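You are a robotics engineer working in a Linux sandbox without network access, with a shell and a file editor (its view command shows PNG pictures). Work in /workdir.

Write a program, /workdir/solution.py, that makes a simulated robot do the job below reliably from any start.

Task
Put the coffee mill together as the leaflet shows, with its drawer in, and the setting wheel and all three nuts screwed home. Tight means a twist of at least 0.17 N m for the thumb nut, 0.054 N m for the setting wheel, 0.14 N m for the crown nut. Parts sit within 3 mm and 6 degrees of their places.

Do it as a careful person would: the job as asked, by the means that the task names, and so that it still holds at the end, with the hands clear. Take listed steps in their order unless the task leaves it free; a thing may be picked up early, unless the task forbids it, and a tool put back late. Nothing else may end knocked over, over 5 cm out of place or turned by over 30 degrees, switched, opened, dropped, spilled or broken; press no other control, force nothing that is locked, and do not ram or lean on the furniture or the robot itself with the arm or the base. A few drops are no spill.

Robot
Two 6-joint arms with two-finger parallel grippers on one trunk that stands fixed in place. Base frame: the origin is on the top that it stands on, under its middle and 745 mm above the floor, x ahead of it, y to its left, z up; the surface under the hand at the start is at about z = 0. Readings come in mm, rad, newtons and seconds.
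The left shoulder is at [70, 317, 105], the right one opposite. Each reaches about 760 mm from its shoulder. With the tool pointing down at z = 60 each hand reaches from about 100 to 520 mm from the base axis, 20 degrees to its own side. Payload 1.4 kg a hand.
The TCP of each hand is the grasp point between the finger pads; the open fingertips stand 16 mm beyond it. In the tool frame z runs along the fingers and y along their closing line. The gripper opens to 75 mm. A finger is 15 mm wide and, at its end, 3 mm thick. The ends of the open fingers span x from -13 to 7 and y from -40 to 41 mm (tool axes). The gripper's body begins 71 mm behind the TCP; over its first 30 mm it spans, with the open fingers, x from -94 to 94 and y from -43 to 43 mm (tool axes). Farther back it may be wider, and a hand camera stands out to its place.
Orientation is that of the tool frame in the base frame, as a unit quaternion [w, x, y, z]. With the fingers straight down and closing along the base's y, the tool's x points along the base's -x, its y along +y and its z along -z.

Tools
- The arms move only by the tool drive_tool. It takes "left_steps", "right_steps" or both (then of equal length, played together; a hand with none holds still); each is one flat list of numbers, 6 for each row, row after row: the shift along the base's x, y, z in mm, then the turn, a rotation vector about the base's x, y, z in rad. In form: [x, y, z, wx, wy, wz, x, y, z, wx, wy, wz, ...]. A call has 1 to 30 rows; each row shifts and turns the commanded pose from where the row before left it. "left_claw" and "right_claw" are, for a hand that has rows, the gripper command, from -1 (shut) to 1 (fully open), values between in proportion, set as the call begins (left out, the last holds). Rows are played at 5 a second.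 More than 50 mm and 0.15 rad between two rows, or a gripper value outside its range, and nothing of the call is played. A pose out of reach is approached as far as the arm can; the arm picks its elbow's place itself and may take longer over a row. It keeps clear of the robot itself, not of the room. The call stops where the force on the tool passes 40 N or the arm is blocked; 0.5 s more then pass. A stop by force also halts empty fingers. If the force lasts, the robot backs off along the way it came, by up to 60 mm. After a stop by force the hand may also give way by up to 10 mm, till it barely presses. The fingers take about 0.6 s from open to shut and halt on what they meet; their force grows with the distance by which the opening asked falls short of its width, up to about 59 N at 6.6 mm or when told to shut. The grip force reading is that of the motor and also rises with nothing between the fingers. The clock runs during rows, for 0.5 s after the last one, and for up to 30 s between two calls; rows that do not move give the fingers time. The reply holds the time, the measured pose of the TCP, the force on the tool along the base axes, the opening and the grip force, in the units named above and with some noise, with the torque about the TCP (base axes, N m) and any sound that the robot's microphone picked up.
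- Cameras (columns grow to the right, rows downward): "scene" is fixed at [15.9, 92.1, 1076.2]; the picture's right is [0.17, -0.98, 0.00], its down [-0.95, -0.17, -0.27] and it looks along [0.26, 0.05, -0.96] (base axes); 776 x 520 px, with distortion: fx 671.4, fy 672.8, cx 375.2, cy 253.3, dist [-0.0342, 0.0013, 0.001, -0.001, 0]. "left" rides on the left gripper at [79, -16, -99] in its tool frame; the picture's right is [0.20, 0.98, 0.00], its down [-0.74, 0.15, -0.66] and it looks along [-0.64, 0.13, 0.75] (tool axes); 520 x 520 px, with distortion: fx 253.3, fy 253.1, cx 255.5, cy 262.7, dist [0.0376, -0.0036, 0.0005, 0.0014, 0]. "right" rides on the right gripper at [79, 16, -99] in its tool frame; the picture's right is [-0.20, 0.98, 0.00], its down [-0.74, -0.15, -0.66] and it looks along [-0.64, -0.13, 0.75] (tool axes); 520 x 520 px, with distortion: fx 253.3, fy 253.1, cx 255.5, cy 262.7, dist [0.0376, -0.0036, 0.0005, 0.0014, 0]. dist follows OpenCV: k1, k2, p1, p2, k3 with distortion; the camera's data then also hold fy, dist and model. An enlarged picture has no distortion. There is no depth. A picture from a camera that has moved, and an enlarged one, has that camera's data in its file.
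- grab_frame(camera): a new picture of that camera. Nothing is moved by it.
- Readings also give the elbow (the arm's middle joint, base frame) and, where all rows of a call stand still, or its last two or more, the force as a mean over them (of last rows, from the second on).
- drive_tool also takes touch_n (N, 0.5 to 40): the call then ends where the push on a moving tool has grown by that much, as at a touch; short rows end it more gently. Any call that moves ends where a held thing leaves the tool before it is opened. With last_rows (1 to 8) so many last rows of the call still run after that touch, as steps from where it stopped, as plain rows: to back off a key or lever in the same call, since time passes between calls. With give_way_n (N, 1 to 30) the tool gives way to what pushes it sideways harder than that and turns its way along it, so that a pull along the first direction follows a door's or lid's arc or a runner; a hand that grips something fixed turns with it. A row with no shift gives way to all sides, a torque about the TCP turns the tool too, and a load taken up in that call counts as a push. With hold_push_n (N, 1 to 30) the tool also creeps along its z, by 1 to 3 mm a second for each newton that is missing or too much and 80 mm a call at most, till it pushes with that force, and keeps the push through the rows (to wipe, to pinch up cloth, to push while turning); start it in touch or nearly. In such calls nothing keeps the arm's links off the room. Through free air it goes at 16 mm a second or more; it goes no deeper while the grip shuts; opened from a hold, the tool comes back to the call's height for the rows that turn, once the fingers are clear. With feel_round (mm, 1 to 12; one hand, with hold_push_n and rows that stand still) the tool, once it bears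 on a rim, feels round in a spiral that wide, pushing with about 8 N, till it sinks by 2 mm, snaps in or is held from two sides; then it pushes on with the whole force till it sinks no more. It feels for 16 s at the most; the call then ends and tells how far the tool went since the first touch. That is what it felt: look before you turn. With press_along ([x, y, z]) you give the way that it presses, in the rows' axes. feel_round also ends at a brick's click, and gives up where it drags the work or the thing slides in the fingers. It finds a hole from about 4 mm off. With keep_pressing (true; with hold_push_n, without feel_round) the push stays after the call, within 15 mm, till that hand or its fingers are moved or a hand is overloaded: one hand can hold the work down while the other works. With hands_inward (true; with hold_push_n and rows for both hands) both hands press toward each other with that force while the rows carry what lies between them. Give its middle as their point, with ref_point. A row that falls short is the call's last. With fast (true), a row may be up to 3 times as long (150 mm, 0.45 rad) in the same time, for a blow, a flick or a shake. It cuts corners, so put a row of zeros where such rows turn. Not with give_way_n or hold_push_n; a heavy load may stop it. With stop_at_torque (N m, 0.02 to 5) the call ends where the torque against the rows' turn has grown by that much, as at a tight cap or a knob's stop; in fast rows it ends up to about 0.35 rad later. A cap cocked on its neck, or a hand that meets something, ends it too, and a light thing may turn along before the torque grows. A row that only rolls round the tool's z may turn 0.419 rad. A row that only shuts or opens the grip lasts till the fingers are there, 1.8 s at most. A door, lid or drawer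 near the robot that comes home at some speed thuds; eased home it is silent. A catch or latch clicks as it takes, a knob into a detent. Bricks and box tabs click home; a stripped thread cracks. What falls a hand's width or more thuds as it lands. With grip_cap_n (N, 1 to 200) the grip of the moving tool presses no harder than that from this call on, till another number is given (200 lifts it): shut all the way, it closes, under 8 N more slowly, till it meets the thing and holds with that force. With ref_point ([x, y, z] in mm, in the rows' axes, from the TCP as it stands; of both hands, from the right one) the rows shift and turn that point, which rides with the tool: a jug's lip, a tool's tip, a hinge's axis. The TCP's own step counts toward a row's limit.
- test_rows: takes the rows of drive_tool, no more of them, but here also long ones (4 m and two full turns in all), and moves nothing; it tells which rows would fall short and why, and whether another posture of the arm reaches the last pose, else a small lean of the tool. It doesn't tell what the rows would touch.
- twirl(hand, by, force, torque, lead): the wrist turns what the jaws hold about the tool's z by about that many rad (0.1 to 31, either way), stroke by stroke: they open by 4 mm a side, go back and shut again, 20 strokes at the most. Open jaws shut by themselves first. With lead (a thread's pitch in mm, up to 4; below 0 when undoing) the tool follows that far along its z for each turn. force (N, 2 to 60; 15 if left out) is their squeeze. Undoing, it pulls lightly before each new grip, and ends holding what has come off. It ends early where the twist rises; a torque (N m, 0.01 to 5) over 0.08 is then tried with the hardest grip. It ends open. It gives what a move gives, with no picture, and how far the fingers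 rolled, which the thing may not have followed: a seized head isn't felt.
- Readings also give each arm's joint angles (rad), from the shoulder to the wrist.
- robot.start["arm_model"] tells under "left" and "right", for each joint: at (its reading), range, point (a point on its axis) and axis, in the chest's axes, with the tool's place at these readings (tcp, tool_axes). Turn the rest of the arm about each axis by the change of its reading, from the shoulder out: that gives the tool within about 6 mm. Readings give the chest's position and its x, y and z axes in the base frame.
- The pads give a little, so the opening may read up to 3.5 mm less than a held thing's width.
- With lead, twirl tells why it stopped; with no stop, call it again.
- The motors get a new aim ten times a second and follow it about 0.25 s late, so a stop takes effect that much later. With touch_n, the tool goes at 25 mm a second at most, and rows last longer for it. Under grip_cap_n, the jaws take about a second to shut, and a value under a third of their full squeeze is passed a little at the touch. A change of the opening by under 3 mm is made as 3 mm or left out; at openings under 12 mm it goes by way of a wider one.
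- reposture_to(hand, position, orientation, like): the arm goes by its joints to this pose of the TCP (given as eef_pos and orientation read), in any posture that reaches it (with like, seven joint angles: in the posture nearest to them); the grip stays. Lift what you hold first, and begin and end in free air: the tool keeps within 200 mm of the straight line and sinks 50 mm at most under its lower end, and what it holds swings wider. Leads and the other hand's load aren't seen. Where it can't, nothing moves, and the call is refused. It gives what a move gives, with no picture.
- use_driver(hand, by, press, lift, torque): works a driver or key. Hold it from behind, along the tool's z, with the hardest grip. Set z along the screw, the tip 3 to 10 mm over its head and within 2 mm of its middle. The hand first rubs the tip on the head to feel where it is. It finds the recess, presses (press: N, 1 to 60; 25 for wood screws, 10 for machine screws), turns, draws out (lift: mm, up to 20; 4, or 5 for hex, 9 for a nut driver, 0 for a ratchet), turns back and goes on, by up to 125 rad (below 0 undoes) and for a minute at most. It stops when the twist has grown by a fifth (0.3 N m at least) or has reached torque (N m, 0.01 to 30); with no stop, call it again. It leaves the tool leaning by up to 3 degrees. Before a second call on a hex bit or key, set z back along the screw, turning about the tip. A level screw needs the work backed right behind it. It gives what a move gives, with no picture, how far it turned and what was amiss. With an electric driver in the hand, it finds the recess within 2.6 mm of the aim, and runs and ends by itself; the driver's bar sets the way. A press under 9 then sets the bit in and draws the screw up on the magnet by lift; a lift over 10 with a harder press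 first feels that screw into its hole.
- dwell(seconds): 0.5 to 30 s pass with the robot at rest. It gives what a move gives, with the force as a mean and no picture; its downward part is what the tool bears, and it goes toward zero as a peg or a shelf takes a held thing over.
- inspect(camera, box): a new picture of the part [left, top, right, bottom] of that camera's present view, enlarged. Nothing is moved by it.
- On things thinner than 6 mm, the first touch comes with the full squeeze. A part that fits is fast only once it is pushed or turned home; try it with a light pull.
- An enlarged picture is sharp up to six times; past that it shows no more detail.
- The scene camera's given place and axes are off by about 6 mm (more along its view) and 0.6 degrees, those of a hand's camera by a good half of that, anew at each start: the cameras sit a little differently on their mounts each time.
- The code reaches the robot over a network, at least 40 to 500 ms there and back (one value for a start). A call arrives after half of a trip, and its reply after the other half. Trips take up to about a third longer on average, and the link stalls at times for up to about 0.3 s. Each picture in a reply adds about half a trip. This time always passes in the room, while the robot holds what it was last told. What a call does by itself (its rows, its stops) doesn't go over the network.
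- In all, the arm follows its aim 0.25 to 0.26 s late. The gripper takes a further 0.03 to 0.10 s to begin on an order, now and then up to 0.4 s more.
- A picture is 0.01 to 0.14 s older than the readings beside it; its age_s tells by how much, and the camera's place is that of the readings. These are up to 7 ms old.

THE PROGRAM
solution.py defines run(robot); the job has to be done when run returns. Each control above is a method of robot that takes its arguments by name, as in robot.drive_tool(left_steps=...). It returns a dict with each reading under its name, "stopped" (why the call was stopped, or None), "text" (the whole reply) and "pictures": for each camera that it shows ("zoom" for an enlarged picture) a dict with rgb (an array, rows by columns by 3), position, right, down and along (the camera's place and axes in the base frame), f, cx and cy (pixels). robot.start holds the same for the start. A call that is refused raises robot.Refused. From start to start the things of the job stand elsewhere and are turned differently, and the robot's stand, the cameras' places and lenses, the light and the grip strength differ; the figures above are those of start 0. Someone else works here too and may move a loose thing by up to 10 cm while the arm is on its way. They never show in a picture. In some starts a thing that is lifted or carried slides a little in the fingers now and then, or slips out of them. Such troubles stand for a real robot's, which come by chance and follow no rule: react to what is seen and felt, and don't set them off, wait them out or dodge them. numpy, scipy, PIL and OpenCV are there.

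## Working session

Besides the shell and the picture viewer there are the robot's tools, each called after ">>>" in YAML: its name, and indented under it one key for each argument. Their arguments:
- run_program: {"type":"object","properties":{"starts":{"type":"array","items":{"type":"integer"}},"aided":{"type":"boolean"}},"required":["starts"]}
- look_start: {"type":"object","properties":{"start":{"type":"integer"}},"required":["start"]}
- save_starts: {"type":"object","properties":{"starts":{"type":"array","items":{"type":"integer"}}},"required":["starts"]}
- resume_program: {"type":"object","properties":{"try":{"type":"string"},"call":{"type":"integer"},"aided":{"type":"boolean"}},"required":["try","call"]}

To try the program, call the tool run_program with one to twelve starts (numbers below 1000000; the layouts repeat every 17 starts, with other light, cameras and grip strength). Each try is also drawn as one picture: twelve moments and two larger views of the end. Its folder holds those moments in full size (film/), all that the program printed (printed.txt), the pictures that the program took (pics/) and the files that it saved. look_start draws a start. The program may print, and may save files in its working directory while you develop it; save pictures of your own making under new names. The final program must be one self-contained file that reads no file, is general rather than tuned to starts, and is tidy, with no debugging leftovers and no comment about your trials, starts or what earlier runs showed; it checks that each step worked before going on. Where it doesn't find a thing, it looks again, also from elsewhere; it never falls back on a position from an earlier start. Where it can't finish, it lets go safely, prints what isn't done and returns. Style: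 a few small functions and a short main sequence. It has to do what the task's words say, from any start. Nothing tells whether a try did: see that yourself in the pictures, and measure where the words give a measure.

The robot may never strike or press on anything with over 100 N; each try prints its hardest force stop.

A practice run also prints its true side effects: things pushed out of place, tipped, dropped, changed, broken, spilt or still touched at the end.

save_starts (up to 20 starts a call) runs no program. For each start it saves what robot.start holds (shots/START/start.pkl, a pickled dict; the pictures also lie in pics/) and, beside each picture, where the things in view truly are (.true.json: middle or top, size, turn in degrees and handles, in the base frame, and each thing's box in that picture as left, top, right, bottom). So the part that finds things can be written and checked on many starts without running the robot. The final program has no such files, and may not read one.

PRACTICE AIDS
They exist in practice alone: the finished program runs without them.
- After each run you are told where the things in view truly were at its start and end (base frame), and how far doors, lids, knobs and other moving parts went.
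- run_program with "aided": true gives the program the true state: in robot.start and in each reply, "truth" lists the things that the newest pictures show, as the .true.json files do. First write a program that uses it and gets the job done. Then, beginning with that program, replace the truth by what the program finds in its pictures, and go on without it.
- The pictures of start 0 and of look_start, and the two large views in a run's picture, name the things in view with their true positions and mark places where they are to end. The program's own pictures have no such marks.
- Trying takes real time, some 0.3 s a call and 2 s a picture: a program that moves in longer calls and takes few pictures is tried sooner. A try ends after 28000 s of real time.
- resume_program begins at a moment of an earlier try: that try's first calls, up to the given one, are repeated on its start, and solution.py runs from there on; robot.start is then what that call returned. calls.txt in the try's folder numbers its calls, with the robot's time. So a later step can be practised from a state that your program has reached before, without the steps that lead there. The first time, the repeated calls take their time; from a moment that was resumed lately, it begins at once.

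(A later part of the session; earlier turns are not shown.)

```bash
cd /workdir && cat src/c_vision.py src/d_arm.py
```

```text
# ---------------------------------------------------------------- fitting models to pictures

class View:
    """An undistorted picture, with the pose of its camera."""

    def __init__(self, picture, pose):
        self.rgb, self.pose = picture["rgb"], pose
        self.f, self.centre = picture["f"], np.array([picture["cx"], picture["cy"]])
        self.size = np.array(self.rgb.shape[1::-1])
        self.smooth = cv2.GaussianBlur(np.log(self.rgb.astype(np.float32) + 30), (0, 0), 0.9)
        self.maps = {}

    def pixels(self, points):
        local = apply(inv(self.pose), points)
        return self.f * local[..., :2] / np.maximum(local[..., 2:], 1e-3) + self.centre

    def holds(self, pixels, margin=3):
        return ((pixels > margin) & (pixels < self.size - 1 - margin)).all(-1)

    def on_plane(self, pixels, z):
        rays = np.insert((pixels - self.centre) / self.f, 2, 1, axis=-1) @ self.pose[:3, :3].T
        return self.pose[:3, 3] + rays * (z - self.pose[2, 3]) / rays[..., 2:]

    def hidden(self, points, meshes):
        """Which of the points lie behind a face of the meshes."""
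        eye = self.pose[:3, 3]
        rays = (points - eye) * (1 - 0.7 / norm(points - eye))[:, None]
        hidden = np.zeros(len(points), bool)
        pixels = self.pixels(points)
        for mesh in meshes:
            corners = self.pixels(mesh.points)
            near = np.flatnonzero(~hidden & (pixels >= corners.min(0)).all(1) & (pixels <= corners.max(0)).all(1))
            if not len(near):
                continue
            depth = ((mesh.points[mesh.quads[:, 0]] - eye) * mesh.normals).sum(1)
            quads = mesh.points[mesh.quads[depth < 0]] - eye
            sides = np.cross(quads, np.roll(quads, -1, 1))
            behind = rays[near] @ mesh.normals[depth < 0].T < depth[depth < 0]
            for k in range(4):
                behind &= rays[near] @ sides[:, k].T <= 1e-6
            hidden[near] = behind.any(1)
        return hidden

    def contour(self, mesh, others=(), spacing=5):
        """Points along the visible edges of a mesh, and the edges' directions."""
        eye = self.pose[:3, 3]
        front = ((mesh.points[mesh.quads[:, 0]] - eye) * mesh.normals).sum(1) < 0
        left, right = front[mesh.edges[:, 2]], front[mesh.edges[:, 3]]
        edges = mesh.edges[(left != right) | (mesh.sharp & left)]
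        start, run = mesh.points[edges[:, 0]], mesh.points[edges[:, 1]] - mesh.points[edges[:, 0]]
        middle = start + run / 2 - eye
        lengths = self.f * norm(np.cross(run, middle)) / norm(middle) ** 2 / spacing
        ends = np.cumsum(lengths)
        marks = np.arange(0.5, min(ends[-1], 9000))
        edge = np.searchsorted(ends, marks)
        points = start[edge] + run[edge] * (1 - (ends[edge] - marks) / lengths[edge])[:, None]
        keep = self.holds(self.pixels(points))
        keep[keep] = ~self.hidden(points[keep], [mesh, *others])
        return points[keep], (run[edge] / norm(run[edge])[:, None])[keep]

    def normals(self, points, directions):
        along = self.pixels(points + 0.05 * directions) - self.pixels(points)
        return along[..., ::-1] * [-1, 1] / (norm(along)[..., None] + 1e-12)

    def edges_across(self, pixels, normals, reach):
        """Offsets and strengths (0 to 1) of the clearest edges along each normal."""
        steps = np.arange(-reach - 2, reach + 3)
        lines = pixels[:, None] + steps[:, None] * normals[:, None]
        profile = sum(cv2.remap(self.smooth, (lines + side * normals[:, None, ::-1] * [1, -1]).astype(np.float32),
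                                None, cv2.INTER_LINEAR, borderMode=cv2.BORDER_REPLICATE) for side in (-2, 0, 2)) / 3
        slope = norm(profile[:, 2:] - profile[:, :-2])
        before, here, after = slope[:, :-2], slope[:, 1:-1], slope[:, 2:]
        offsets = steps[2:-2] + 0.5 * (after - before) / np.maximum(2 * here - before - after, 1e-6)
        peaks = np.where((here >= before) & (here > after), here, 0)
        best = np.argsort(-peaks, 1)[:, :4]
        peaks = np.take_along_axis(peaks, best, 1)
        strength = peaks ** 2 / (peaks ** 2 + 0.06 ** 2) * np.sqrt(peaks / (peaks[:, :1] + 1e-9))
        return np.clip(np.take_along_axis(offsets, best, 1), -reach - 1, reach + 1), strength

    def edge_maps(self, blur):
        """For eight directions, how near each pixel is to an edge of that direction, less what clutter would give."""
        if blur not in self.maps:
            image = cv2.GaussianBlur(self.smooth, (0, 0), 0.8)
            dx, dy = (cv2.Sobel(image, cv2.CV_32F, *order) for order in ((1, 0), (0, 1)))
            channel = np.argmax(dx * dx + dy * dy, 2)[..., None]
            dx, dy = (np.take_along_axis(d, channel, 2)[..., 0] for d in (dx, dy))
            edges = cv2.Canny((dx * 1000).astype(np.int16), (dy * 1000).astype(np.int16), 70, 150, L2gradient=True) > 0
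            angle = np.degrees(np.arctan2(dy, dx))
            maps = []
            for k in range(8):
                off = ~(edges & (abs(wrap(angle - 22.5 * k, 180)) < 22))
                near = np.exp(-0.5 * (np.minimum(cv2.distanceTransform(off.astype(np.uint8), cv2.DIST_L2, 3), 99)
                                      / blur) ** 2)
                maps.append(near - 0.7 * cv2.blur(near, (int(10 * blur), int(10 * blur))))
            self.maps[blur] = np.array(maps)
        return self.maps[blur]

    def match(self, points, directions, shifts, blur, mask=None):
        """How well a contour lies on the picture's edges when shifted by each of the shifts, or rows of shifts."""
        normals = self.normals(points, directions)
        bins = np.round(np.degrees(np.arctan2(normals[:, 1], normals[:, 0])) / 22.5).astype(int) % 8
        to_local = self.pose[:3, :3].astype(np.float32)
        local = np.float32((points - self.pose[:3, 3]) @ to_local) + np.float32(shifts @ to_local).reshape(len(shifts), -1, 3)
        pixels = np.rint(self.f * local[..., :2] / np.maximum(local[..., 2:], 1) + self.centre).astype(int)
        u, v = np.moveaxis(np.clip(pixels, 0, self.size - 1), -1, 0)
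        return (self.edge_maps(blur)[bins, v, u] * self.holds(pixels) * (1 if mask is None else mask[v, u])).sum(1)

    def score(self, mesh, others=()):
        """How well a mesh's contour lies on the picture's edges."""
        points, directions = self.contour(mesh, others, 9)
        return self.match(points, directions, np.zeros((1, 3)), 3)[0] / np.sqrt(len(points) + 1)

    def covered(self, *meshes):
        """Which pixels the meshes cover."""
        mask = np.zeros(self.rgb.shape[:2], np.uint8)
        for mesh in meshes:
            ahead = (apply(inv(self.pose), mesh.points)[mesh.quads, 2] > 5).all(1)
            for quad in np.int32(self.pixels(mesh.points)[mesh.quads[ahead]]):
                cv2.fillConvexPoly(mask, quad, 1)
        return mask > 0

    def tints(self):
        """For each pixel, the logarithms of red over green, of blue over green and of the brightness."""
        mixes = np.float32([[1, 0, 1 / 3], [-1, -1, 1 / 3], [0, 1, 1 / 3]])
        return np.log(cv2.blur(self.rgb, (3, 3)) + np.float32(8)) @ mixes

    def tint_of(self, mesh, others):
        tints = self.tints()[self.covered(mesh) & ~self.covered(*others)]
        return np.median(tints, 0) if len(tints) else np.zeros(3)


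def likeness(tints, tint):
    return np.exp(-0.5 * norm((tints - tint) / [0.2, 0.25, 0.55]) ** 2)


def edge_terms(view, mesh, others, reach):
    """Contour points, how their pixel offsets depend on their shifts, and the edges near them."""
    points, directions = view.contour(mesh, others)
    if not len(points):
        return points, points, np.zeros((0, 4)), np.zeros((0, 4))
    pixels, normals = view.pixels(points), view.normals(points, directions)
    depth = apply(inv(view.pose), points)[:, 2:]
    pull = np.c_[normals * view.f, -(normals * (pixels - view.centre)).sum(1)] / depth @ view.pose[:3, :3].T
    return points, pull, *view.edges_across(pixels, normals, reach)


def settle_edges(slopes, offsets, strengths, stiffness, rest, widths):
    """The step that brings the contour points onto edges, held by a spring toward the step `rest`."""
    step = np.zeros(slopes.shape[1])
    for width in widths:
        misses = offsets - (slopes @ step)[:, None]
        weights = strengths * np.exp(-0.5 * (misses / width) ** 2)
        weights /= (weights.sum(1, keepdims=True) + 0.15) * 8 * width ** 2
        firmness = slopes.T @ (slopes * weights.sum(1)[:, None]) + stiffness
        step = np.linalg.solve(firmness, slopes.T @ (weights * offsets).sum(1) + stiffness @ rest)
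    support = (strengths * (abs(offsets - (slopes @ step)[:, None]) < 1.6)).max(1)
    return step, support, firmness


class Guess:
    """A mesh at a pose that may be off by `slack` along and about the axes (mm, degrees).

    A fit refines the pose and sets `support`, the share of the visible contour that lies on edges, `seen`, the number
    of contour points, and `firmness`, the inverse of the pose's covariance.
    """

    def __init__(self, mesh, pose, slack, axes=np.eye(3)):
        self.mesh, self.pose, self.first = mesh, pose, pose
        turned = np.kron(np.eye(2), axes)
        self.stiffness = turned @ np.diag(1 / np.r_[slack[:3], np.radians(slack[3:])] ** 2) @ turned.T
        self.support, self.seen, self.firmness = 0.0, 0, self.stiffness


def fit(views, guesses, others=(), reaches=(12, 5, 3)):
    """Fits meshes to the edges in pictures, and returns the first. Further views move a little to agree with the first."""
    eyes = [Guess(None, view.pose, [1e-3] * 6 if view is views[0] else [2, 2, 2, 0.3, 0.3, 0.3]) for view in views]
    unknowns = guesses + eyes
    for reach in reaches:
        placed, terms = [guess.mesh.moved(guess.pose) for guess in guesses], []
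        for eye, view in enumerate(views, len(guesses)):
            for index, mesh in enumerate(placed):
                points, pull, *edges = edge_terms(view, mesh, [*others, *placed[:index], *placed[index + 1:]], reach)
                slopes = np.zeros((len(points), len(unknowns), 6))
                for column, sign in ((index, 1), (eye, -1)):
                    slopes[:, column] = sign * np.c_[pull, np.cross(points - unknowns[column].pose[:3, 3], pull)]
                terms.append((np.full(len(points), index), slopes.reshape(len(points), 6 * len(unknowns)), *edges))
        owners, *terms = map(np.concatenate, zip(*terms))
        step, support, firmness = settle_edges(
            *terms, block_diag(*[guess.stiffness for guess in unknowns]),
            np.concatenate([gap(guess.pose, guess.first) for guess in unknowns]),
            np.geomspace(reach / 2, max(reach / 6, 0.8), 8))
        for index, guess in enumerate(unknowns):
            own = slice(6 * index, 6 * index + 6)
            guess.pose, guess.firmness, guess.seen = nudge(guess.pose, step[own]), firmness[own, own], sum(owners == index)
            guess.support = support[owners == index].sum() / max(guess.seen, 15)
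        for view, eye in zip(views, eyes):
            view.pose = eye.pose
    return guesses[0]


def best_of(guesses):
    return max(guesses, key=lambda guess: guess.support)


def slide(view, mesh, pose, reach, others=(), axes=None, yaws=(0,)):
    """Shifts a mesh by up to `reach`, across the view or along two axes, and turns it, to where its contour fits best."""
    pixel = norm(pose[:3, 3] - view.pose[:3, 3]) / view.f
    stride = max(2, reach / pixel / 40)
    steps = np.arange(-reach, reach, stride * pixel)
    shifts = np.stack(np.meshgrid(steps, steps), -1).reshape(-1, 2) @ (view.pose if axes is None else axes)[:3, :2].T
    best = (0, pose)
    for yaw in yaws:
        points, directions = view.contour(mesh.moved(pose @ at(yaw=yaw)), others, spacing=9)
        if len(points) >= 8:
            scores = view.match(points, directions, shifts, 3 if stride < 4 else 5) / np.sqrt(len(points))
            best = max(best, (scores.max(), at(*shifts[scores.argmax()]) @ pose @ at(yaw=yaw)), key=lambda pair: pair[0])
    return best[1]


def search(view, mesh, tint, rest, symmetry, others):
    """Where on the table a mesh may be, as (score, pose); rest is how it lies there, but for its place and turn."""
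    eye, side = view.pose[:3, 3], view.pose[2, 3] / 4
    coloured = cv2.dilate(likeness(view.tints(), tint) * ~view.covered(*others), np.ones((9, 9)))
    cells = np.mgrid[slice(*TABLE[0], side), slice(*TABLE[1], side), 0:1].reshape(3, -1).T
    found = []
    for cell in cells[view.holds(view.pixels(cells), -20) & (norm(cells - eye) < 2.2 * eye[2])]:
        pixel = norm(cell - eye) / view.f
        size = norm(np.ptp(mesh.points, axis=0)) / pixel
        blur = int(np.clip(size / 30, 2, 5))
        steps = np.arange(-side / 2, side / 2 + blur * pixel, blur * pixel)
        shifts = np.stack(np.meshgrid(steps, steps, [0]), -1).reshape(-1, 3)
        best = (0, None)
        for yaw in np.arange(0, symmetry, np.clip(280 * blur / size, 4, 15)):
            pose = at(*cell, yaw) @ rest
            points, directions = view.contour(mesh.moved(pose), spacing=np.clip(size / 12, 3, 12))
            if len(points) > 15:
                scores = view.match(points, directions, shifts, blur, coloured) / (len(points) + 15)
                best = max(best, (scores.max(), at(*shifts[scores.argmax()]) @ pose), key=lambda pair: pair[0])
        if best[0] > 0.1:
            found.append(best)
    return found


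def swivel(view, mesh, pose, others=()):
    """Turns a mesh about the camera, by up to 9 degrees about each of its axes, to where its contour fits best."""
    eye, best = view.pose[:3, 3], (0, np.zeros(3))
    points, directions = view.contour(mesh.moved(pose), others, spacing=9)
    for twist in np.arange(-9, 9.1, 1.5):
        turns = np.radians(np.insert(np.mgrid[-9:9.1:0.5, -9:9.1:0.5].reshape(2, -1).T, 2, twist, 1)) @ view.pose[:3, :3].T
        scores = view.match(points, directions, np.cross(turns[:, None], points - eye), 5) * (1 - 5 * norm(turns) ** 2)
        best = max(best, (scores.max(), turns[scores.argmax()]), key=lambda pair: pair[0])
    return at(*eye) @ turn(best[1]) @ at(*-eye) @ pose


# ---------------------------------------------------------------- the robot

JOINTS = [0, 1, 3, 4, 5, 6]
DOWN = (0, 0, -1)
FULL_OPENING = 75
# A joint rests short of its aim by its friction. Backing each joint off by this much and coming back always leaves
# it short on the same side, so that small corrections are followed.
BACK_OFF = np.radians([1.0, 1.5, 1.5, 1.6, 1.5, 1.5])


class Trouble(Exception):
    """A step didn't work."""


class Link:
    """The robot with its latest readings."""

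    def __init__(self, robot):
        self.robot, self.readings = robot, robot.start

    def drive(self, **arguments):
        try:
            self.readings = self.robot.drive_tool(**arguments)
        except self.robot.Refused as refusal:
            raise Trouble(f"a move was refused ({refusal})") from None
        return self.readings["stopped"]


class Arm:
    """An arm's kinematics and moves. Poses and joints are the true ones, as far as `offsets` and `base` tell."""

    def __init__(self, link, side):
        self.link, self.side = link, side
        model, chest = link.readings["arm_model"][side], np.array(link.readings["chest position"])
        self.rest, self.limits, points, axes = (np.array(model[key])[JOINTS] for key in ("at", "range", "point", "axis"))
        self.foot = points[0, :2] + chest[:2]
        lift = chest - [*self.foot, 0]
        self.points, self.axes = points + lift, axes / norm(axes)[:, None]
        self.tool = frame(model["tool_axes"], model["tcp"] + lift)
        self.offsets, self.base = np.zeros(6), at(*self.foot)
        self.aimed = self.joints()

    def reading(self, name):
        return np.array(self.link.readings[f"{self.side}_{name}"])

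    def chain(self, joints, base=None):
        """The tool's pose, the joints' axes and a point on each."""
        pose, axes, points = self.base if base is None else base, [], []
        for axis, point, angle in zip(self.axes, self.points, joints - self.rest):
            axes.append(pose[:3, :3] @ axis)
            points.append(apply(pose, point))
            step = turn(axis * angle)
            step[:3, 3] = point - step[:3, :3] @ point
            pose = pose @ step
        return pose @ self.tool, np.array(axes), np.array(points)

    def forward(self, joints, base=None):
        """The tool's pose and how it moves with each joint."""
        pose, axes, points = self.chain(joints, base)
        return pose, np.vstack([np.cross(axes, pose[:3, 3] - points).T, axes.T])

    def skeleton(self, joints):
        """The centres of balls, about 55 mm in radius, that hold the arm and its hand."""
        pose, _, points = self.chain(joints)
        hand = [(-5, 0, -20), (-44, 0, -80), (-44, 0, -150), (20, 0, -90), (75, 0, -105)]
        return np.vstack([*np.linspace(points[1:3], points[2:4], 5), points[4], apply(pose, hand)])

    def solve(self, pose, joints=None, margin=0.03):
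        """The joints that give a pose and keep a margin from their limits, or None."""
        if joints is None:
            bearing = self.bearing(pose)
            swing, spin = self.axes[0, 2] * np.radians([bearing, wrap(bearing - heading_of(pose))])
            joints = np.array([swing, 0.3, 1.5, 1.2, 1.57, spin])
        weights = np.array([1, 1, 1, 200, 200, 200])
        for _ in range(30):
            reached, slopes = self.forward(joints)
            miss, slopes = gap(reached, pose) * weights, slopes * weights[:, None]
            if abs(miss).max() < 0.02:
                room = np.minimum(joints - self.offsets - self.limits[:, 0], self.limits[:, 1] - joints + self.offsets)
                return joints if room.min() > margin and joints[2] > 0.25 else None
            step = np.linalg.solve(slopes.T @ slopes + 20 * np.eye(6), slopes.T @ miss)
            joints = joints + step * min(1, 0.5 / abs(step).max())
        return None

    def bearing(self, pose):
        return np.degrees(np.arctan2(*(pose[:2, 3] - self.foot)[::-1]))

    def distance(self, pose):
        return norm(pose[:2, 3] - self.foot)

    def spin(self, pose):
        return abs(wrap(heading_of(pose) - self.bearing(pose)))

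    def reaches(self, *poses):
        """Whether the arm can take the poses with its camera clear of its foot."""
        cameras = [pose @ at(100, 0, -95) for pose in poses]
        return (all(self.distance(camera) > 85 or camera[2, 3] > 190 for camera in cameras)
                and all(self.spin(pose) < 95 and 140 < self.distance(pose) < 620 for pose in poses)
                and all(self.solve(pose, margin=0.06) is not None for pose in poses))

    def joints(self):
        pose = at(*self.reading("eef_pos"))
        pose[:3, :3] = Rotation.from_quat(np.roll(self.reading("orientation"), -1)).as_matrix()
        rough = self.reading("joint angles")[JOINTS]
        reached, slopes = self.forward(rough, at(*self.foot))
        slopes, miss = np.vstack([slopes[:3] / 0.1, np.eye(6) / 0.001]), np.r_[gap(reached, pose)[:3] / 0.1, np.zeros(6)]
        return rough + np.linalg.lstsq(slopes, miss, rcond=None)[0] + self.offsets

    def pose(self):
        return self.forward(self.joints())[0]

    def as_read(self, joints):
        return self.forward(joints - self.offsets, at(*self.foot))[0]

    def opening(self):
        return float(self.reading("grip_width"))

    def follow(self, waypoints, stride=45, fast=False, opening=None, onward=False, **options):
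        """Goes through joint waypoints, from where it is or onward from its last aim. Returns why it was stopped, or None."""
        joints = self.aimed if onward else self.joints()
        poses, most = [self.as_read(joints)], 0.42 if fast else 0.14
        for waypoint in waypoints:
            for count in range(1, 200):
                leg = [self.as_read(between) for between in np.linspace(joints, waypoint, count + 1)]
                rows = np.array([gap(*pair) for pair in zip(leg, leg[1:])])
                if norm(rows[:, :3]).max() <= stride and norm(rows[:, 3:]).max() <= most:
                    break
            poses, joints = poses + leg[1:], waypoint
        rows = np.array([gap(*pair) for pair in zip(poses, poses[1:])])
        if opening is not None:
            options[f"{self.side}_claw"] = float(np.clip(2 * opening / FULL_OPENING - 1, -1, 1))
        if fast:
            options["fast"] = True
        for first in range(0, len(rows), 30):
            if stopped := self.link.drive(**{f"{self.side}_steps": rows[first:first + 30].ravel().tolist()}, **options):
                self.aimed = self.joints()
                return stopped
        self.aimed = joints
        return None

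    def path(self, *poses):
        """The joint waypoints of poses that follow on one another."""
        waypoints = [self.joints()]
        for pose in poses:
            waypoints.append(self.solve(pose, waypoints[-1], margin=-0.02))
            if waypoints[-1] is None:
                raise Trouble(f"the {self.side} hand doesn't reach")
        return waypoints[1:]

    def backed_off(self, joints, way=DOWN):
        """Waypoints that come onto the joints as they would when the tool goes a way."""
        rates = np.linalg.solve(self.forward(joints)[1], np.r_[way, 0, 0, 0])
        back = np.clip(joints + np.where(rates > 3e-4, -1, 1) * BACK_OFF, *(self.limits.T + self.offsets))
        return [back, back, joints]

    def aim(self, pose, way=DOWN, tolerance=1.0, tip=np.eye(4)):
        """Comes onto a pose, again and again, till a tip in the tool's frame is right to a tolerance across a way."""
        for gain in (1, 0.7, 0.5, 0.4, 0.4, 0.4, 0.4, 0.4):
            start = self.pose()
            self.follow(self.backed_off(self.path(nudge(start, gain * gap(start, pose)))[0], way))
            miss = gap(pose @ tip, self.pose() @ tip)[:3]
            if norm(np.cross(miss, way)) < tolerance and abs(miss @ way) < 3:
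                break

    def glide(self, pose, **options):
        """Goes straight to a pose."""
        start = self.pose()
        step = gap(start, pose)
        count = int(max(norm(step[:3]) / 20, norm(step[3:]) / 0.14)) + 1
        return self.follow(self.path(*[nudge(start, step * (k + 1) / count) for k in range(count)]), **options)

    def land(self, pose):
        """Comes down onto a pose, with more pushes where the joints stick short of it."""
        for _ in range(4):
            miss = gap(pose, self.pose())
            if miss[2] > 0.7 or norm(miss[:2]) > 2:
                self.glide(pose)

    def shift(self, x=0, y=0, z=0, **options):
        return self.glide(at(x, y, z) @ self.pose(), **options)

    def raised(self, joints, lift):
        """The joints for the tool lifted by so much; it leans and draws in where it has to."""
        pose = self.forward(joints)[0]
        outward = at(yaw=self.bearing(pose))[:3, :3]
        for lean in range(0, 45, 3):
            inward = min(lean / 30, 1) * (np.clip(self.distance(pose), 150, 440) - self.distance(pose))
            lifted = nudge(pose, np.r_[outward @ [inward, 0, lift], outward @ [0, np.radians(-lean), 0]])
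            if (found := self.solve(lifted, joints, margin=0.05)) is not None:
                return found
        return joints

    def over(self, pose, lift):
        """A pose lifted by so much, as the arm can."""
        joints = self.solve(pose, margin=-0.2)
        if joints is None:
            raise Trouble(f"the {self.side} hand doesn't reach")
        return self.forward(self.raised(joints, lift))[0]

    def rise(self, lift):
        self.follow([self.raised(self.joints(), height) for height in np.linspace(0, lift, int(lift / 25) + 2)[1:]])

    def route(self, pose, relief, load=np.zeros((0, 3)), way=DOWN):
        """The waypoints to a pose, as low as the things in the way allow; load holds the points of a held part."""
        start, end = self.joints(), self.solve(pose, margin=0.0)
        if end is None:
            raise Trouble(f"the {self.side} hand doesn't reach")
        steps = np.linspace(start, end, int(abs((end - start) * [14, 10, 10, 6, 6, 5]).max()) + 2)
        outline, poses = np.vstack([hand_points(self.opening()), load]), [self.forward(joints)[0] for joints in steps]
        heights = np.array([pose[2, 3] + max(relief.depth(apply(pose, outline)) + 25, 0) for pose in poses])
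        for order in (heights, heights[::-1]):
            order[1:] = np.maximum(order[1:], order[:-1])
        waypoints = [self.raised(joints, height - pose[2, 3]) for joints, pose, height in zip(steps, poses, heights)]
        return waypoints + self.backed_off(end, way)

    def travel(self, waypoints, **options):
        stopped = self.follow(waypoints, **options)
        if stopped or norm(gap(self.pose(), self.forward(self.aimed)[0])[:3]) > 35:
            raise Trouble(f"the {self.side} hand was stopped: {stopped or 'it fell short'}")

    def grip(self, opening, **options):
        self.follow([self.joints()], opening=opening, **options)
        return self.opening()

    def meshes(self):
        pose = self.pose()
        return [fingers(self.opening()).moved(pose), PALM.moved(pose)]


class Camera:
    """A camera on an arm, or a fixed one. `mount` corrects its given pose."""

    def __init__(self, link, name, arm=None):
        self.link, self.name, self.arm = link, name, arm
        self.picture = link.readings["pictures"][name]
        self.given = inv(self.carrier()) @ self.pose_of(self.picture)
        self.mount = np.eye(4)

    @staticmethod
    def pose_of(picture):
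        return frame([picture[axis] for axis in ("right", "down", "along")], picture["position"])

    def carrier(self):
        return self.arm.pose() if self.arm else np.eye(4)

    def pose(self):
        return self.carrier() @ self.given @ self.mount

    def look(self, points=None, margin=10, least=0):
        """An enlarged picture of the points and so many mm round them, or of the whole view."""
        size = np.array(self.picture["rgb"].shape[1::-1])
        middle, half = size / 2, size / 2
        if points is not None:
            local = apply(inv(self.pose()), points)
            local[:, 2] = np.maximum(local[:, 2], 20)
            pixels = self.picture["f"] * local[:, :2] / local[:, 2:] + [self.picture["cx"], self.picture["cy"]]
            low, high = np.clip([pixels.min(0), pixels.max(0)], 0, size)
            scale = self.picture["f"] / local[:, 2].mean()
            needed = np.maximum((high - low) / 2 + margin * scale, least / 2 * scale)
            half = half * np.clip((needed / half).max(), 1 / 6, 1)
            middle = np.clip((low + high) / 2, half, size - half)
        return self.enlarge(middle, half)

    def enlarge(self, middle, half):
        picture = self.link.robot.inspect(camera=self.name, box=[*map(float, middle - half), *map(float, middle + half)])
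        return View(picture["pictures"]["zoom"], self.pose())
```

```bash
cd /workdir && cat src/e_calibration.py src/f_parts.py src/g_bench.py src/h_lookout.py
```

```text
# ---------------------------------------------------------------- calibration

# How far off the given figures may be: an arm's joints, its base and its camera; a landmark.
ARM_DOUBT = [0.03, 0.02, 0.02, 0.04, 0.04, 0.05] + [8, 8, 5, 0.015, 0.02, 1e-4] + [3, 3, 5, 0.006, 0.006, 0.006]
LANDMARK_DOUBT = [30, 30, 0.2]


class Calibration:
    """Finds the errors of the arms and their cameras from sightings of things that stand on the table."""

    def __init__(self, cameras, landmarks):
        self.cameras, self.landmarks = cameras, landmarks
        self.doubt = np.array(ARM_DOUBT * len(cameras) + LANDMARK_DOUBT * len(landmarks))
        self.sightings = []

    def add(self, camera, view, landmark, found):
        """Takes in a fit; without a landmark it is one of the camera's own fingers."""
        joints = camera.arm.joints() - camera.arm.offsets
        self.sightings.append((camera, joints, inv(view.pose) @ found.pose, landmark, found.firmness))
        for _ in range(3):
            self.improve()

    def terms(self, camera, joints, relative, landmark, firmness):
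        """A sighting's miss and how it depends on the unknowns, both weighted."""
        carrier, swing = camera.arm.forward(joints + camera.arm.offsets)
        eye = carrier @ camera.given @ camera.mount
        seen = eye @ relative
        point, first = seen[:3, 3], 18 * self.cameras.index(camera)
        slopes = np.zeros((6, len(self.doubt)))
        slopes[:, first + 12:first + 18] = twist_at(eye[:3, :3], eye[:3, 3], point)
        spread = np.linalg.inv(firmness) + np.diag(np.repeat([0.15, 0.001], 3) ** 2)
        if landmark:
            slopes[[0, 1, 5], 18 * len(self.cameras) + 3 * self.landmarks.index(landmark) + np.arange(3)] = -1
            swing = twist_at(np.eye(3), carrier[:3, 3], point) @ swing
            slopes[:, first:first + 12] = np.c_[swing, twist_at(np.eye(3), camera.arm.base[:3, 3], point)]
            spread += swing @ swing.T * np.radians(0.1) ** 2
        weights = np.linalg.inv(np.linalg.cholesky(spread))
        return weights @ gap(seen, landmark.pose if landmark else carrier), weights @ slopes

    def improve(self):
        misses, slopes = map(np.array, zip(*(self.terms(*sighting) for sighting in self.sightings)))
        state = np.zeros(len(self.doubt))
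        for row, camera in zip(state[:18 * len(self.cameras)].reshape(-1, 18), self.cameras):
            row[:] = np.r_[camera.arm.offsets, gap(at(*camera.arm.foot), camera.arm.base), gap(np.eye(4), camera.mount)]
        trust = np.ones(len(misses))
        for _ in range(6):
            trusted = (slopes * trust[:, None, None]).reshape(-1, len(state))
            step = np.linalg.solve(trusted.T @ slopes.reshape(-1, len(state)) + np.diag(self.doubt ** -2),
                                   trusted.T @ misses.ravel() - state / self.doubt ** 2)
            self.misses = norm(misses - slopes @ step)
            trust = 1 / (1 + (self.misses / 4) ** 2)
        for row, camera in zip(step[:18 * len(self.cameras)].reshape(-1, 18), self.cameras):
            camera.mount = camera.mount @ nudge(np.eye(4), row[12:])
            camera.arm.offsets, camera.arm.base = camera.arm.offsets + row[:6], nudge(camera.arm.base, row[6:12])
        for (x, y, yaw), landmark in zip(step[18 * len(self.cameras):].reshape(-1, 3), self.landmarks):
            if landmark.pose is not None:
                landmark.pose = nudge(landmark.pose, np.array([x, y, 0, 0, 0, yaw]))


# ---------------------------------------------------------------- the job

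class Grip:
    """How a kind of part is taken.

    point: where the fingertips take it; width: their opening there, below 0 where they are spread inside it;
    headings: those the tool may have in the part's frame; leans: those of the tool, the best first;
    drop: how far over its place it is let go.
    """

    def __init__(self, point, width, headings=range(0, 360, ROUND), leans=(15, 20, 25), drop=1.0):
        self.point, self.width, self.headings, self.leans, self.drop = point, width, headings, leans, drop
        self.open, self.shut = (min(width + 16, FULL_OPENING), 0) if width > 0 else (12, 8 - width)

    def fits(self, opening):
        """Whether the fingers' opening tells that they hold the part."""
        return abs(opening - abs(self.width) + 1.5) < min(abs(self.width) / 2, 3.5)

    def hold(self, heading, lean):
        """The tool's pose in the frame of the part."""
        x, y, z = self.point
        return pointing(x, y, z + 0.06 * lean, heading, lean) @ at(-1.5, 0, -10.7)


GRIPS = {"box": Grip((0, 0, 57), -30, (90, 270), (0, 10, 20)),
         "drawer": Grip((0, -22, 19), 18, (90,), (25, 15)),
         "seat": Grip((0, 0, 4.5), 62, (0, 180), (10, 20), 6),
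         "ring": Grip((0, 0, 14), 52, leans=(12, 18), drop=0.3),
         "spindle": Grip((0, 0, 46), 10),
         "hopper": Grip((0, 0, 8.5), -36, drop=3),
         "pillar": Grip((0, 0, 40), 14, drop=12),
         "bridge": Grip((0, 0, 3), 20, (0, 180)),
         "nut": Grip((0, 0, 8), 25, leans=(20, 25), drop=5.5),
         "washer": Grip((0, 0, 3.5), 22, drop=6),
         "wheel": Grip((0, 0, 6.5), 34, leans=(20, 25), drop=5),
         "crank": Grip((0, 0, 5), 20, (0, 180), (20, 25, 30)),
         "crown": Grip((0, 0, 8.5), 21, leans=(20, 25), drop=6)}
SQUARE = Grip((0, 0, 149.5), 7, (0, 90, 180, 270))
KNOB = Grip((76.2, 0, 25), 24)
DRAWER_WALL = Grip((37.9, 50, 20), 4, (90, 270), (10, 20))
DRAWER_PUSH = Grip((0, -31, 19), 0, leans=(15, 25, 5))

# lead: mm a turn. push: how far (mm) the hand leans on the part as it runs down, which keeps the spindle from turning
# along; press: the same in newtons for tightening. It is tight when it resists with a twist (N m) over some steps
# (degrees).
Thread = namedtuple("Thread", "lead push press twist steps step")


class Part:
    """A thing on the table, at `pose`, or on the mill, at `place` in the box's frame.

    home: where it belongs there; entries: the heights at which it may catch on its way; mate: what it is centred on;
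    origin: where it was taken from.
    """

    def __init__(self, name, kind, home=None, entries=(), mate=None, thread=None):
        self.name, self.kind, self.mesh, self.grip = name, kind, MESHES[kind], GRIPS.get(kind)
        self.symmetry = SYMMETRY.get(kind, ROUND)
        self.home, self.entries, self.mate, self.thread = home, entries, mate, thread
        self.pose = self.place = self.origin = None

    def levels(self):
        """The heights at which it can rest: on the table, on a board or on its props."""
        return [0] if self.home is None else [0, 8, 22 if self.kind == "spindle" else 16]

    def is_home(self, place):
        return norm(gap(self.home, place)[:3]) < 2.5 and tilt_of(place) < 5

    def settle(self, seen):
        """Takes note of where the part sits on the mill; what its seat fixes is known better than it is seen."""
        if not self.thread and not self.is_home(seen):
            self.place = seen
            return
        off = gap(self.home, seen @ at(z=70 * (self.kind == "spindle")))[:2]
        play = 1.5 if self.mate or self.kind == "drawer" else 0.7 if self.kind == "seat" else 0.3
        x, y = self.home[:2, 3] + off * min(1, play / (norm(off) + 1e-9))
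        self.place = at(x, y, (seen if self.thread else self.home)[2, 3], yaw_of(seen))

    def over(self, place):
        """Where the part is lined up before it goes to a place."""
        return at(0, -112, 3) @ place if self.kind == "drawer" else at(z=self.entries[0] + 5 - place[2, 3]) @ place


def parts_in_order():
    seat = Part("burr seat", "seat", at(z=62), [137.5, 122, 70])
    ring = Part("burr ring", "ring", at(z=67), [71, 69], seat)
    spindle = Part("spindle", "spindle", at(z=69), [77], seat)
    wheel = Part("setting wheel", "wheel", at(z=127.7), [162, 151.5, 142.4], spindle, Thread(1.5, 10, 24, 0.11, 3, 12))
    crank = Part("crank", "crank", at(z=142.4), [162, 151.5], wheel)
    return [Part("drawer", "drawer", at(0, -60, 10)), seat, ring, spindle,
            Part("hopper", "hopper", at(z=81), [87], ring),
            Part("first pillar", "pillar", at(-50, 0, 67), [137.5, 122]),
            Part("second pillar", "pillar", at(50, 0, 67), [137.5, 122]),
            Part("bridge", "bridge", at(z=117.7), [162, 151.5, 142.4, 137.5, 122], spindle),
            Part("first thumb nut", "nut", at(-50, 0, 123.7), [137.5], thread=Thread(1, 0, 0, 0.3, 2, 3)),
            Part("second thumb nut", "nut", at(50, 0, 123.7), [137.5], thread=Thread(1, 0, 0, 0.3, 2, 3)),
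            Part("thrust washer", "washer", at(z=123.7), [162, 151.5, 142.4], spindle),
            wheel, crank,
            Part("crown nut", "crown", at(z=151.4), [162], crank, Thread(1, 10, 0, 0.36, 2, 4))]


# ---------------------------------------------------------------- moving among the things

class Bench:
    """The robot and what it knows of the things on the table. `holder` is the arm that holds a part, the `load`,
    by a `grip`; `hold` is its tool's pose in that part's frame."""

    def __init__(self, robot):
        self.link = Link(robot)
        self.arms = [Arm(self.link, side) for side in ("left", "right")]
        self.cameras = {arm: Camera(self.link, arm.side, arm) for arm in self.arms}
        self.scene = Camera(self.link, "scene")
        self.box, self.parts = Part("box", "box"), parts_in_order()
        self.drawer, self.crank = self.parts[0], self.parts[-2]
        self.boards = [Part("first board", "board"), Part("second board", "board")]
        self.fixtures = [TRUNK]
        self.holder = self.load = self.grip = self.hold = None
        self.skew = np.eye(4)

    def mill(self, *but):
        return sum((part.mesh.moved(part.place) for part in self.parts if part.place is not None and part not in but),
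                   self.box.mesh)

    def mesh_of(self, thing):
        return self.mill() if thing is self.box else thing.mesh

    def hands(self):
        return [mesh for arm in self.arms for mesh in arm.meshes()]

    def things(self, *but):
        """The meshes of the mill and the loose parts where they stand, but for some."""
        return [(self.mill(*but) if thing is self.box else thing.mesh).moved(thing.pose)
                for thing in [*self.parts, self.box] if thing.pose is not None and thing not in but]

    def others(self, *but):
        return self.hands() + self.things(*but)

    def relief(self, margin, *but):
        """The things in the way. Where parts are yet to be found, all counts as tall as the tallest part."""
        if any(board.pose is None for board in self.boards):
            ground = [block(*TABLE[0], *TABLE[1], 0, 120)]
        else:
            tall = 107 * (sum(part.pose is None and part.place is None for part in self.parts) > 1)
            ground = [board.mesh.moved(at(z=tall) @ board.pose) for board in self.boards]
        return Relief([*self.fixtures, *self.things(*but), *ground], margin)

    def other(self, arm):
        return self.arms[arm is self.arms[0]]

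    def nearest(self, pose):
        return min(self.arms, key=lambda arm: arm.distance(pose))

    def is_clear(self, arm, waypoints):
        """Whether an arm keeps clear of the other one and of the trunk."""
        body = self.other(arm).skeleton(self.other(arm).joints())
        balls = np.vstack([arm.skeleton(joints) for joints in waypoints])
        return norm(balls[:, None] - body).min() > 135 and norm(balls[:, :2]).min() > 100

    def route(self, arm, pose, way=DOWN):
        if arm is self.holder:
            return arm.route(pose, self.relief(21, self.load), apply(inv(self.hold), self.load.mesh.points), way)
        return arm.route(pose, self.relief(21, *[self.load] * bool(self.holder)))

    def move(self, arm, pose, way=DOWN, opening=None):
        """Takes a hand to a pose. The other hand makes room."""
        waypoints = self.route(arm, pose, way)
        if not self.is_clear(arm, waypoints):
            self.withdraw(self.other(arm))
        arm.travel(waypoints, opening=opening)

    def withdraw(self, arm, bearing=30):
        """Takes a hand to its own side."""
        stand = at(*arm.foot, 0, np.sign(arm.foot[1]) * bearing) @ pointing(240, 0, 175, 0, 20)
        arm.travel(self.route(arm, stand), opening=None if arm is self.holder else FULL_OPENING)

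    def park(self):
        for arm in self.arms:
            self.withdraw(arm, 95)

    def overlook(self, arm, spot, spin=0, lean=15, height=200, opening=FULL_OPENING):
        """Takes a hand to where its camera looks down on a spot, or as near to that as it can. Returns the camera."""
        bearing, ahead = arm.bearing(spot), height * np.tan(np.radians(0.7 * lean + 10))
        wished = at(*spot[:2, 3], height, bearing + spin) @ pointing(-ahead, 0, 0, 0, lean)
        easy = at(*arm.foot, 0, np.clip(bearing, -75, 75)) @ pointing(250, 0, 170, spin, 25)
        stands = (nudge(wished, gap(wished, easy) * share) for share in np.linspace(0, 1, 21))
        stand = next((stand for stand in stands if arm.distance(stand) < 450 and arm.reaches(stand)), easy)
        lift = self.relief(20).depth(apply(stand, hand_points(opening))) + 15
        self.move(arm, arm.over(stand, max(lift, 0)), opening=opening)
        return self.cameras[arm]


# ---------------------------------------------------------------- finding the things

class Lookout(Bench):
    def survey(self):
        """Finds the leaflet, the box, the boards and the parts, and the robot's own errors on the way."""
        self.park()
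        self.fixtures += self.find_leaflet(self.scene.look())
        self.find([self.box])
        calibration = Calibration(list(self.cameras.values()), [self.box, *self.boards])
        for arm in self.arms:
            for opening, *stand in ((62, 0, 12, 190), (30, 60, 20, 185), (62, 0, 45, 200), (62, -60, 15, 175)):
                camera = self.overlook(arm, self.box.pose, *stand, opening)
                if stand[0] >= 0:
                    self.gauge_fingers(calibration, camera)
                self.gauge(calibration, camera, self.box)
            self.withdraw(arm, 95)
        self.find(self.boards)
        for board in self.boards:
            self.find([board], [board.pose])
        for arm in self.arms:
            near, far = sorted(self.boards, key=lambda board: arm.distance(board.pose))
            for board, *stand in ((far, 0, 20, 150), (far, 40, 5, 120), (near, 55, 12, 160), (near, 0, 12, 185),
                                  (near, -55, 22, 160), (near, 0, 0, 130)):
                self.gauge(calibration, self.overlook(arm, board.pose, *stand), board)
        self.find(self.parts, [board.pose for board in self.boards])

    def find_leaflet(self, view):
        """The leaflet's stand, from the near edge of the largest white patch; nothing if it isn't seen."""
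        pixels = np.moveaxis(np.mgrid[:view.size[1], :view.size[0]][::-1], 0, -1)
        whiteness = view.rgb.min(2) * (view.on_plane(pixels, 0)[..., 0] > 330)
        paper = cv2.morphologyEx(np.uint8(whiteness > 0.55 * np.percentile(whiteness, 99)), cv2.MORPH_CLOSE, np.ones((5, 5)))
        patch = max(cv2.findContours(paper, cv2.RETR_EXTERNAL, cv2.CHAIN_APPROX_SIMPLE)[0], key=cv2.contourArea)
        corners = view.on_plane(cv2.approxPolyDP(cv2.convexHull(patch), 4, True)[:, 0], 0)
        sides = [side for side in np.stack([corners, np.roll(corners, 1, 0)], 1) if abs(side[0, 1] - side[1, 1]) > 150]
        if not sides:
            return []
        right, left = sorted(min(sides, key=lambda side: side[:, 0].sum()), key=lambda corner: corner[1])
        width = norm(left - right)
        hidden = max(420 - width, 0)
        stand = solid(*[outline(0.4 * z, 250, -hidden, width + hidden, z, 0) for z in (0, 20, 45, 80, 120, 170, 220, 280)])
        return [stand.moved(at(*right, np.degrees(np.arctan2(right[0] - left[0], left[1] - right[1]))))]

    def gauge_fingers(self, calibration, camera):
        """Tells the calibration where a camera sees its own fingers."""
        pose, mesh = camera.arm.pose(), fingers(camera.arm.opening())
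        view = camera.look(apply(pose, [[0, -42, 25], [0, 42, 25], [0, 0, -25]]), 14)
        starts = [slide(view, mesh, at(*view.pose[:3, 2] * depth) @ pose, 7) for depth in (0, -6, 6, -12, 12)]
        found = best_of(fit([view], [Guess(mesh, start, [5, 5, 5, 1, 1, 1])], [PALM.moved(pose)], (16, 8, 4, 3))
                        for start in starts)
        if found.support > 0.6:
            calibration.add(camera, view, None, found)

    def gauge(self, calibration, camera, landmark):
        """Tells the calibration where a camera sees the box or a board."""
        view, others = camera.look(apply(landmark.pose, landmark.mesh.points), 35), self.others(landmark)
        if landmark is self.box:
            start, slack = swivel(view, landmark.mesh, landmark.pose, others), [15, 15, 15, 5, 5, 5]
        else:
            start, slack = slide(view, landmark.mesh, landmark.pose, 30, others, np.eye(4), (-2, 0, 2)), [6, 6, 4, 1.2, 1.2, 2]
        found = fit([view], [Guess(landmark.mesh, start, slack)], others, (18, 10, 5, 3, 3))
        if found.support > 0.55:
            calibration.add(camera, view, landmark, found)

    def lookouts(self, spots):
        """Takes the hands from stand to stand, and gives the cameras to look with: first over some spots, then the
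        fixed one, then all over the table."""
        for spin in (0, -50, 50) if spots else ():
            yield list({self.overlook(self.nearest(spot), spot, spin) for spot in spots})
        self.park()
        yield [self.scene]
        near = spots[0] if spots else at(330, 0)
        sweep = [at(x, y) for x in (230, 400) for y in range(-480, 561, 130)]
        for spot in sorted(sweep, key=lambda spot: norm(gap(spot, near)[:2])):
            yield [self.overlook(self.nearest(spot), spot)]
            yield [self.scene]

    def find(self, things, spots=()):
        """Finds things anew."""
        for cameras in self.lookouts(spots):
            views = [(camera, camera.look()) for camera in cameras]
            things = [thing for thing in things if not self.identify(thing, views)]
            if not things:
                return
        raise Trouble(f"the {things[0].name} can't be found")

    def identify(self, thing, views):
        """Looks closely at the likeliest places of a thing in some cameras' views. Returns whether it is found."""
        mesh, tint, covers = self.mesh_of(thing), TINTS[thing.kind], self.others(thing)
        twins = [twin for twin in self.boards + self.parts
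                 if twin.kind == thing.kind and twin is not thing and twin.pose is not None]
        covers += [twin.mesh.moved(twin.pose) for twin in twins]
        rest, taken = at(z=np.mean(thing.levels())), Relief([*self.fixtures, *self.things(thing)], 0)
        places = [(score * likeness(view.tint_of(mesh.moved(pose), covers), tint) ** 0.5, pose, camera)
                  for camera, view in views for score, pose in search(view, mesh, tint, rest, thing.symmetry, covers)]
        best = (0.55, None)
        for score, pose, camera in sorted(places, key=lambda place: -place[0])[:4]:
            if score < 0.1 or best[0] > 0.7:
                break
            view, middle = camera.look(apply(pose, mesh.points), 20), at(*(mesh.points.min(0) + mesh.points.max(0)) / 2)
            turns = [pose @ middle @ at(yaw=yaw) @ inv(middle) for yaw in range(0, thing.symmetry, 90)]
            guess = self.locate(view, thing, turns, 20)
            found = mesh.moved(guess.pose)
            is_new = all(norm(gap(twin.pose, guess.pose)[:2]) > np.ptp(mesh.points[:, 0]) / 2 + 5 for twin in twins)
            is_free = thing not in self.parts or np.mean(taken.under(found.points) > found.points[:, 2] + 1) < 0.5
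            is_plain = guess.seen > max(60, len(view.contour(found)[0]) / 2)
            if is_new and is_free and is_plain and likeness(view.tint_of(found, covers), tint) > 0.4:
                best = max(best, (guess.support, guess.pose), key=lambda pair: pair[0])
        if best[1] is not None:
            thing.pose = best[1]
        return best[1] is not None

    def locate(self, view, thing, poses, reach):
        """Fits a thing to a picture, near one of some poses. A part may also lie higher, lower or tilted."""
        mesh, others = self.mesh_of(thing), self.others(thing)
        yaws = np.arange(-2, 3) * reach / 5 if thing.symmetry > ROUND and reach > 10 else [0]

        def sought(poses, slack):
            starts = (slide(view, mesh, pose, reach, others, np.eye(4), yaws) for pose in poses)
            return best_of(fit([view], [Guess(mesh, start, slack)], others, (12, 6, 4, 3)) for start in starts)

        guess, is_part = sought(poses, [8, 8, 8, 2, 2, 6]), thing in self.parts
        if is_part and guess.support < 0.62:
            changes = [at(z=-8), at(z=8), roll(13), roll(-13), pitch(13), pitch(-13)]
            guess = best_of([guess, sought([upright(guess.pose) @ change for change in changes], [8, 8, 8, 6, 6, 6])])
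        eye, (*_, height) = view.pose[:3, 3], guess.pose[:3, 3]
        level = min(thing.levels(), key=lambda level: abs(level - height))
        if not is_part or tilt_of(guess.pose) < 5 and abs(level - height) < 4.1:
            flat = at(*eye + (guess.pose[:3, 3] - eye) * (level - eye[2]) / (height - eye[2]), yaw_of(guess.pose))
            resting = fit([view], [Guess(mesh, flat, [5, 5, 0.8, 0.1, 0.1, 6])], others, (6, 3))
            if resting.support > guess.support - 0.1:
                guess, flat = resting, upright(resting.pose)
            if guess is resting or not is_part:
                guess.pose = flat
        return guess

    def sight(self, arm, thing, reach=20):
        """Looks at a thing that stands about where it is thought to be."""
        for reach in (reach, 45):
            view = self.cameras[arm].look(apply(thing.pose, self.mesh_of(thing).points), reach + 5)
            if thing is self.box and self.crank.place is not None:
                self.follow_crank(view)
            guess = self.locate(view, thing, [thing.pose], reach)
            if guess.support > 0.55:
                thing.pose = guess.pose
                return
        raise Trouble(f"the {thing.name} isn't where it was")

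    def follow_crank(self, view):
        """Finds how the crank is turned on the mill."""
        mesh, pose, others = self.crank.mesh, self.box.pose @ self.crank.place, self.others(self.crank)
        for yaws, least in (([0], 60), (range(0, 360, 4), 90)):
            start = slide(view, mesh, pose, 3, others, np.eye(4), yaws)
            guess = fit([view], [Guess(mesh, start, [1.5, 1.5, 1, 0.5, 0.5, 5])], others, (12, 6, 4, 3))
            if guess.support > 0.55 and guess.seen > least:
                self.crank.place = at(*self.crank.place[:3, 3], yaw_of(inv(self.box.pose) @ guess.pose))
                return
```

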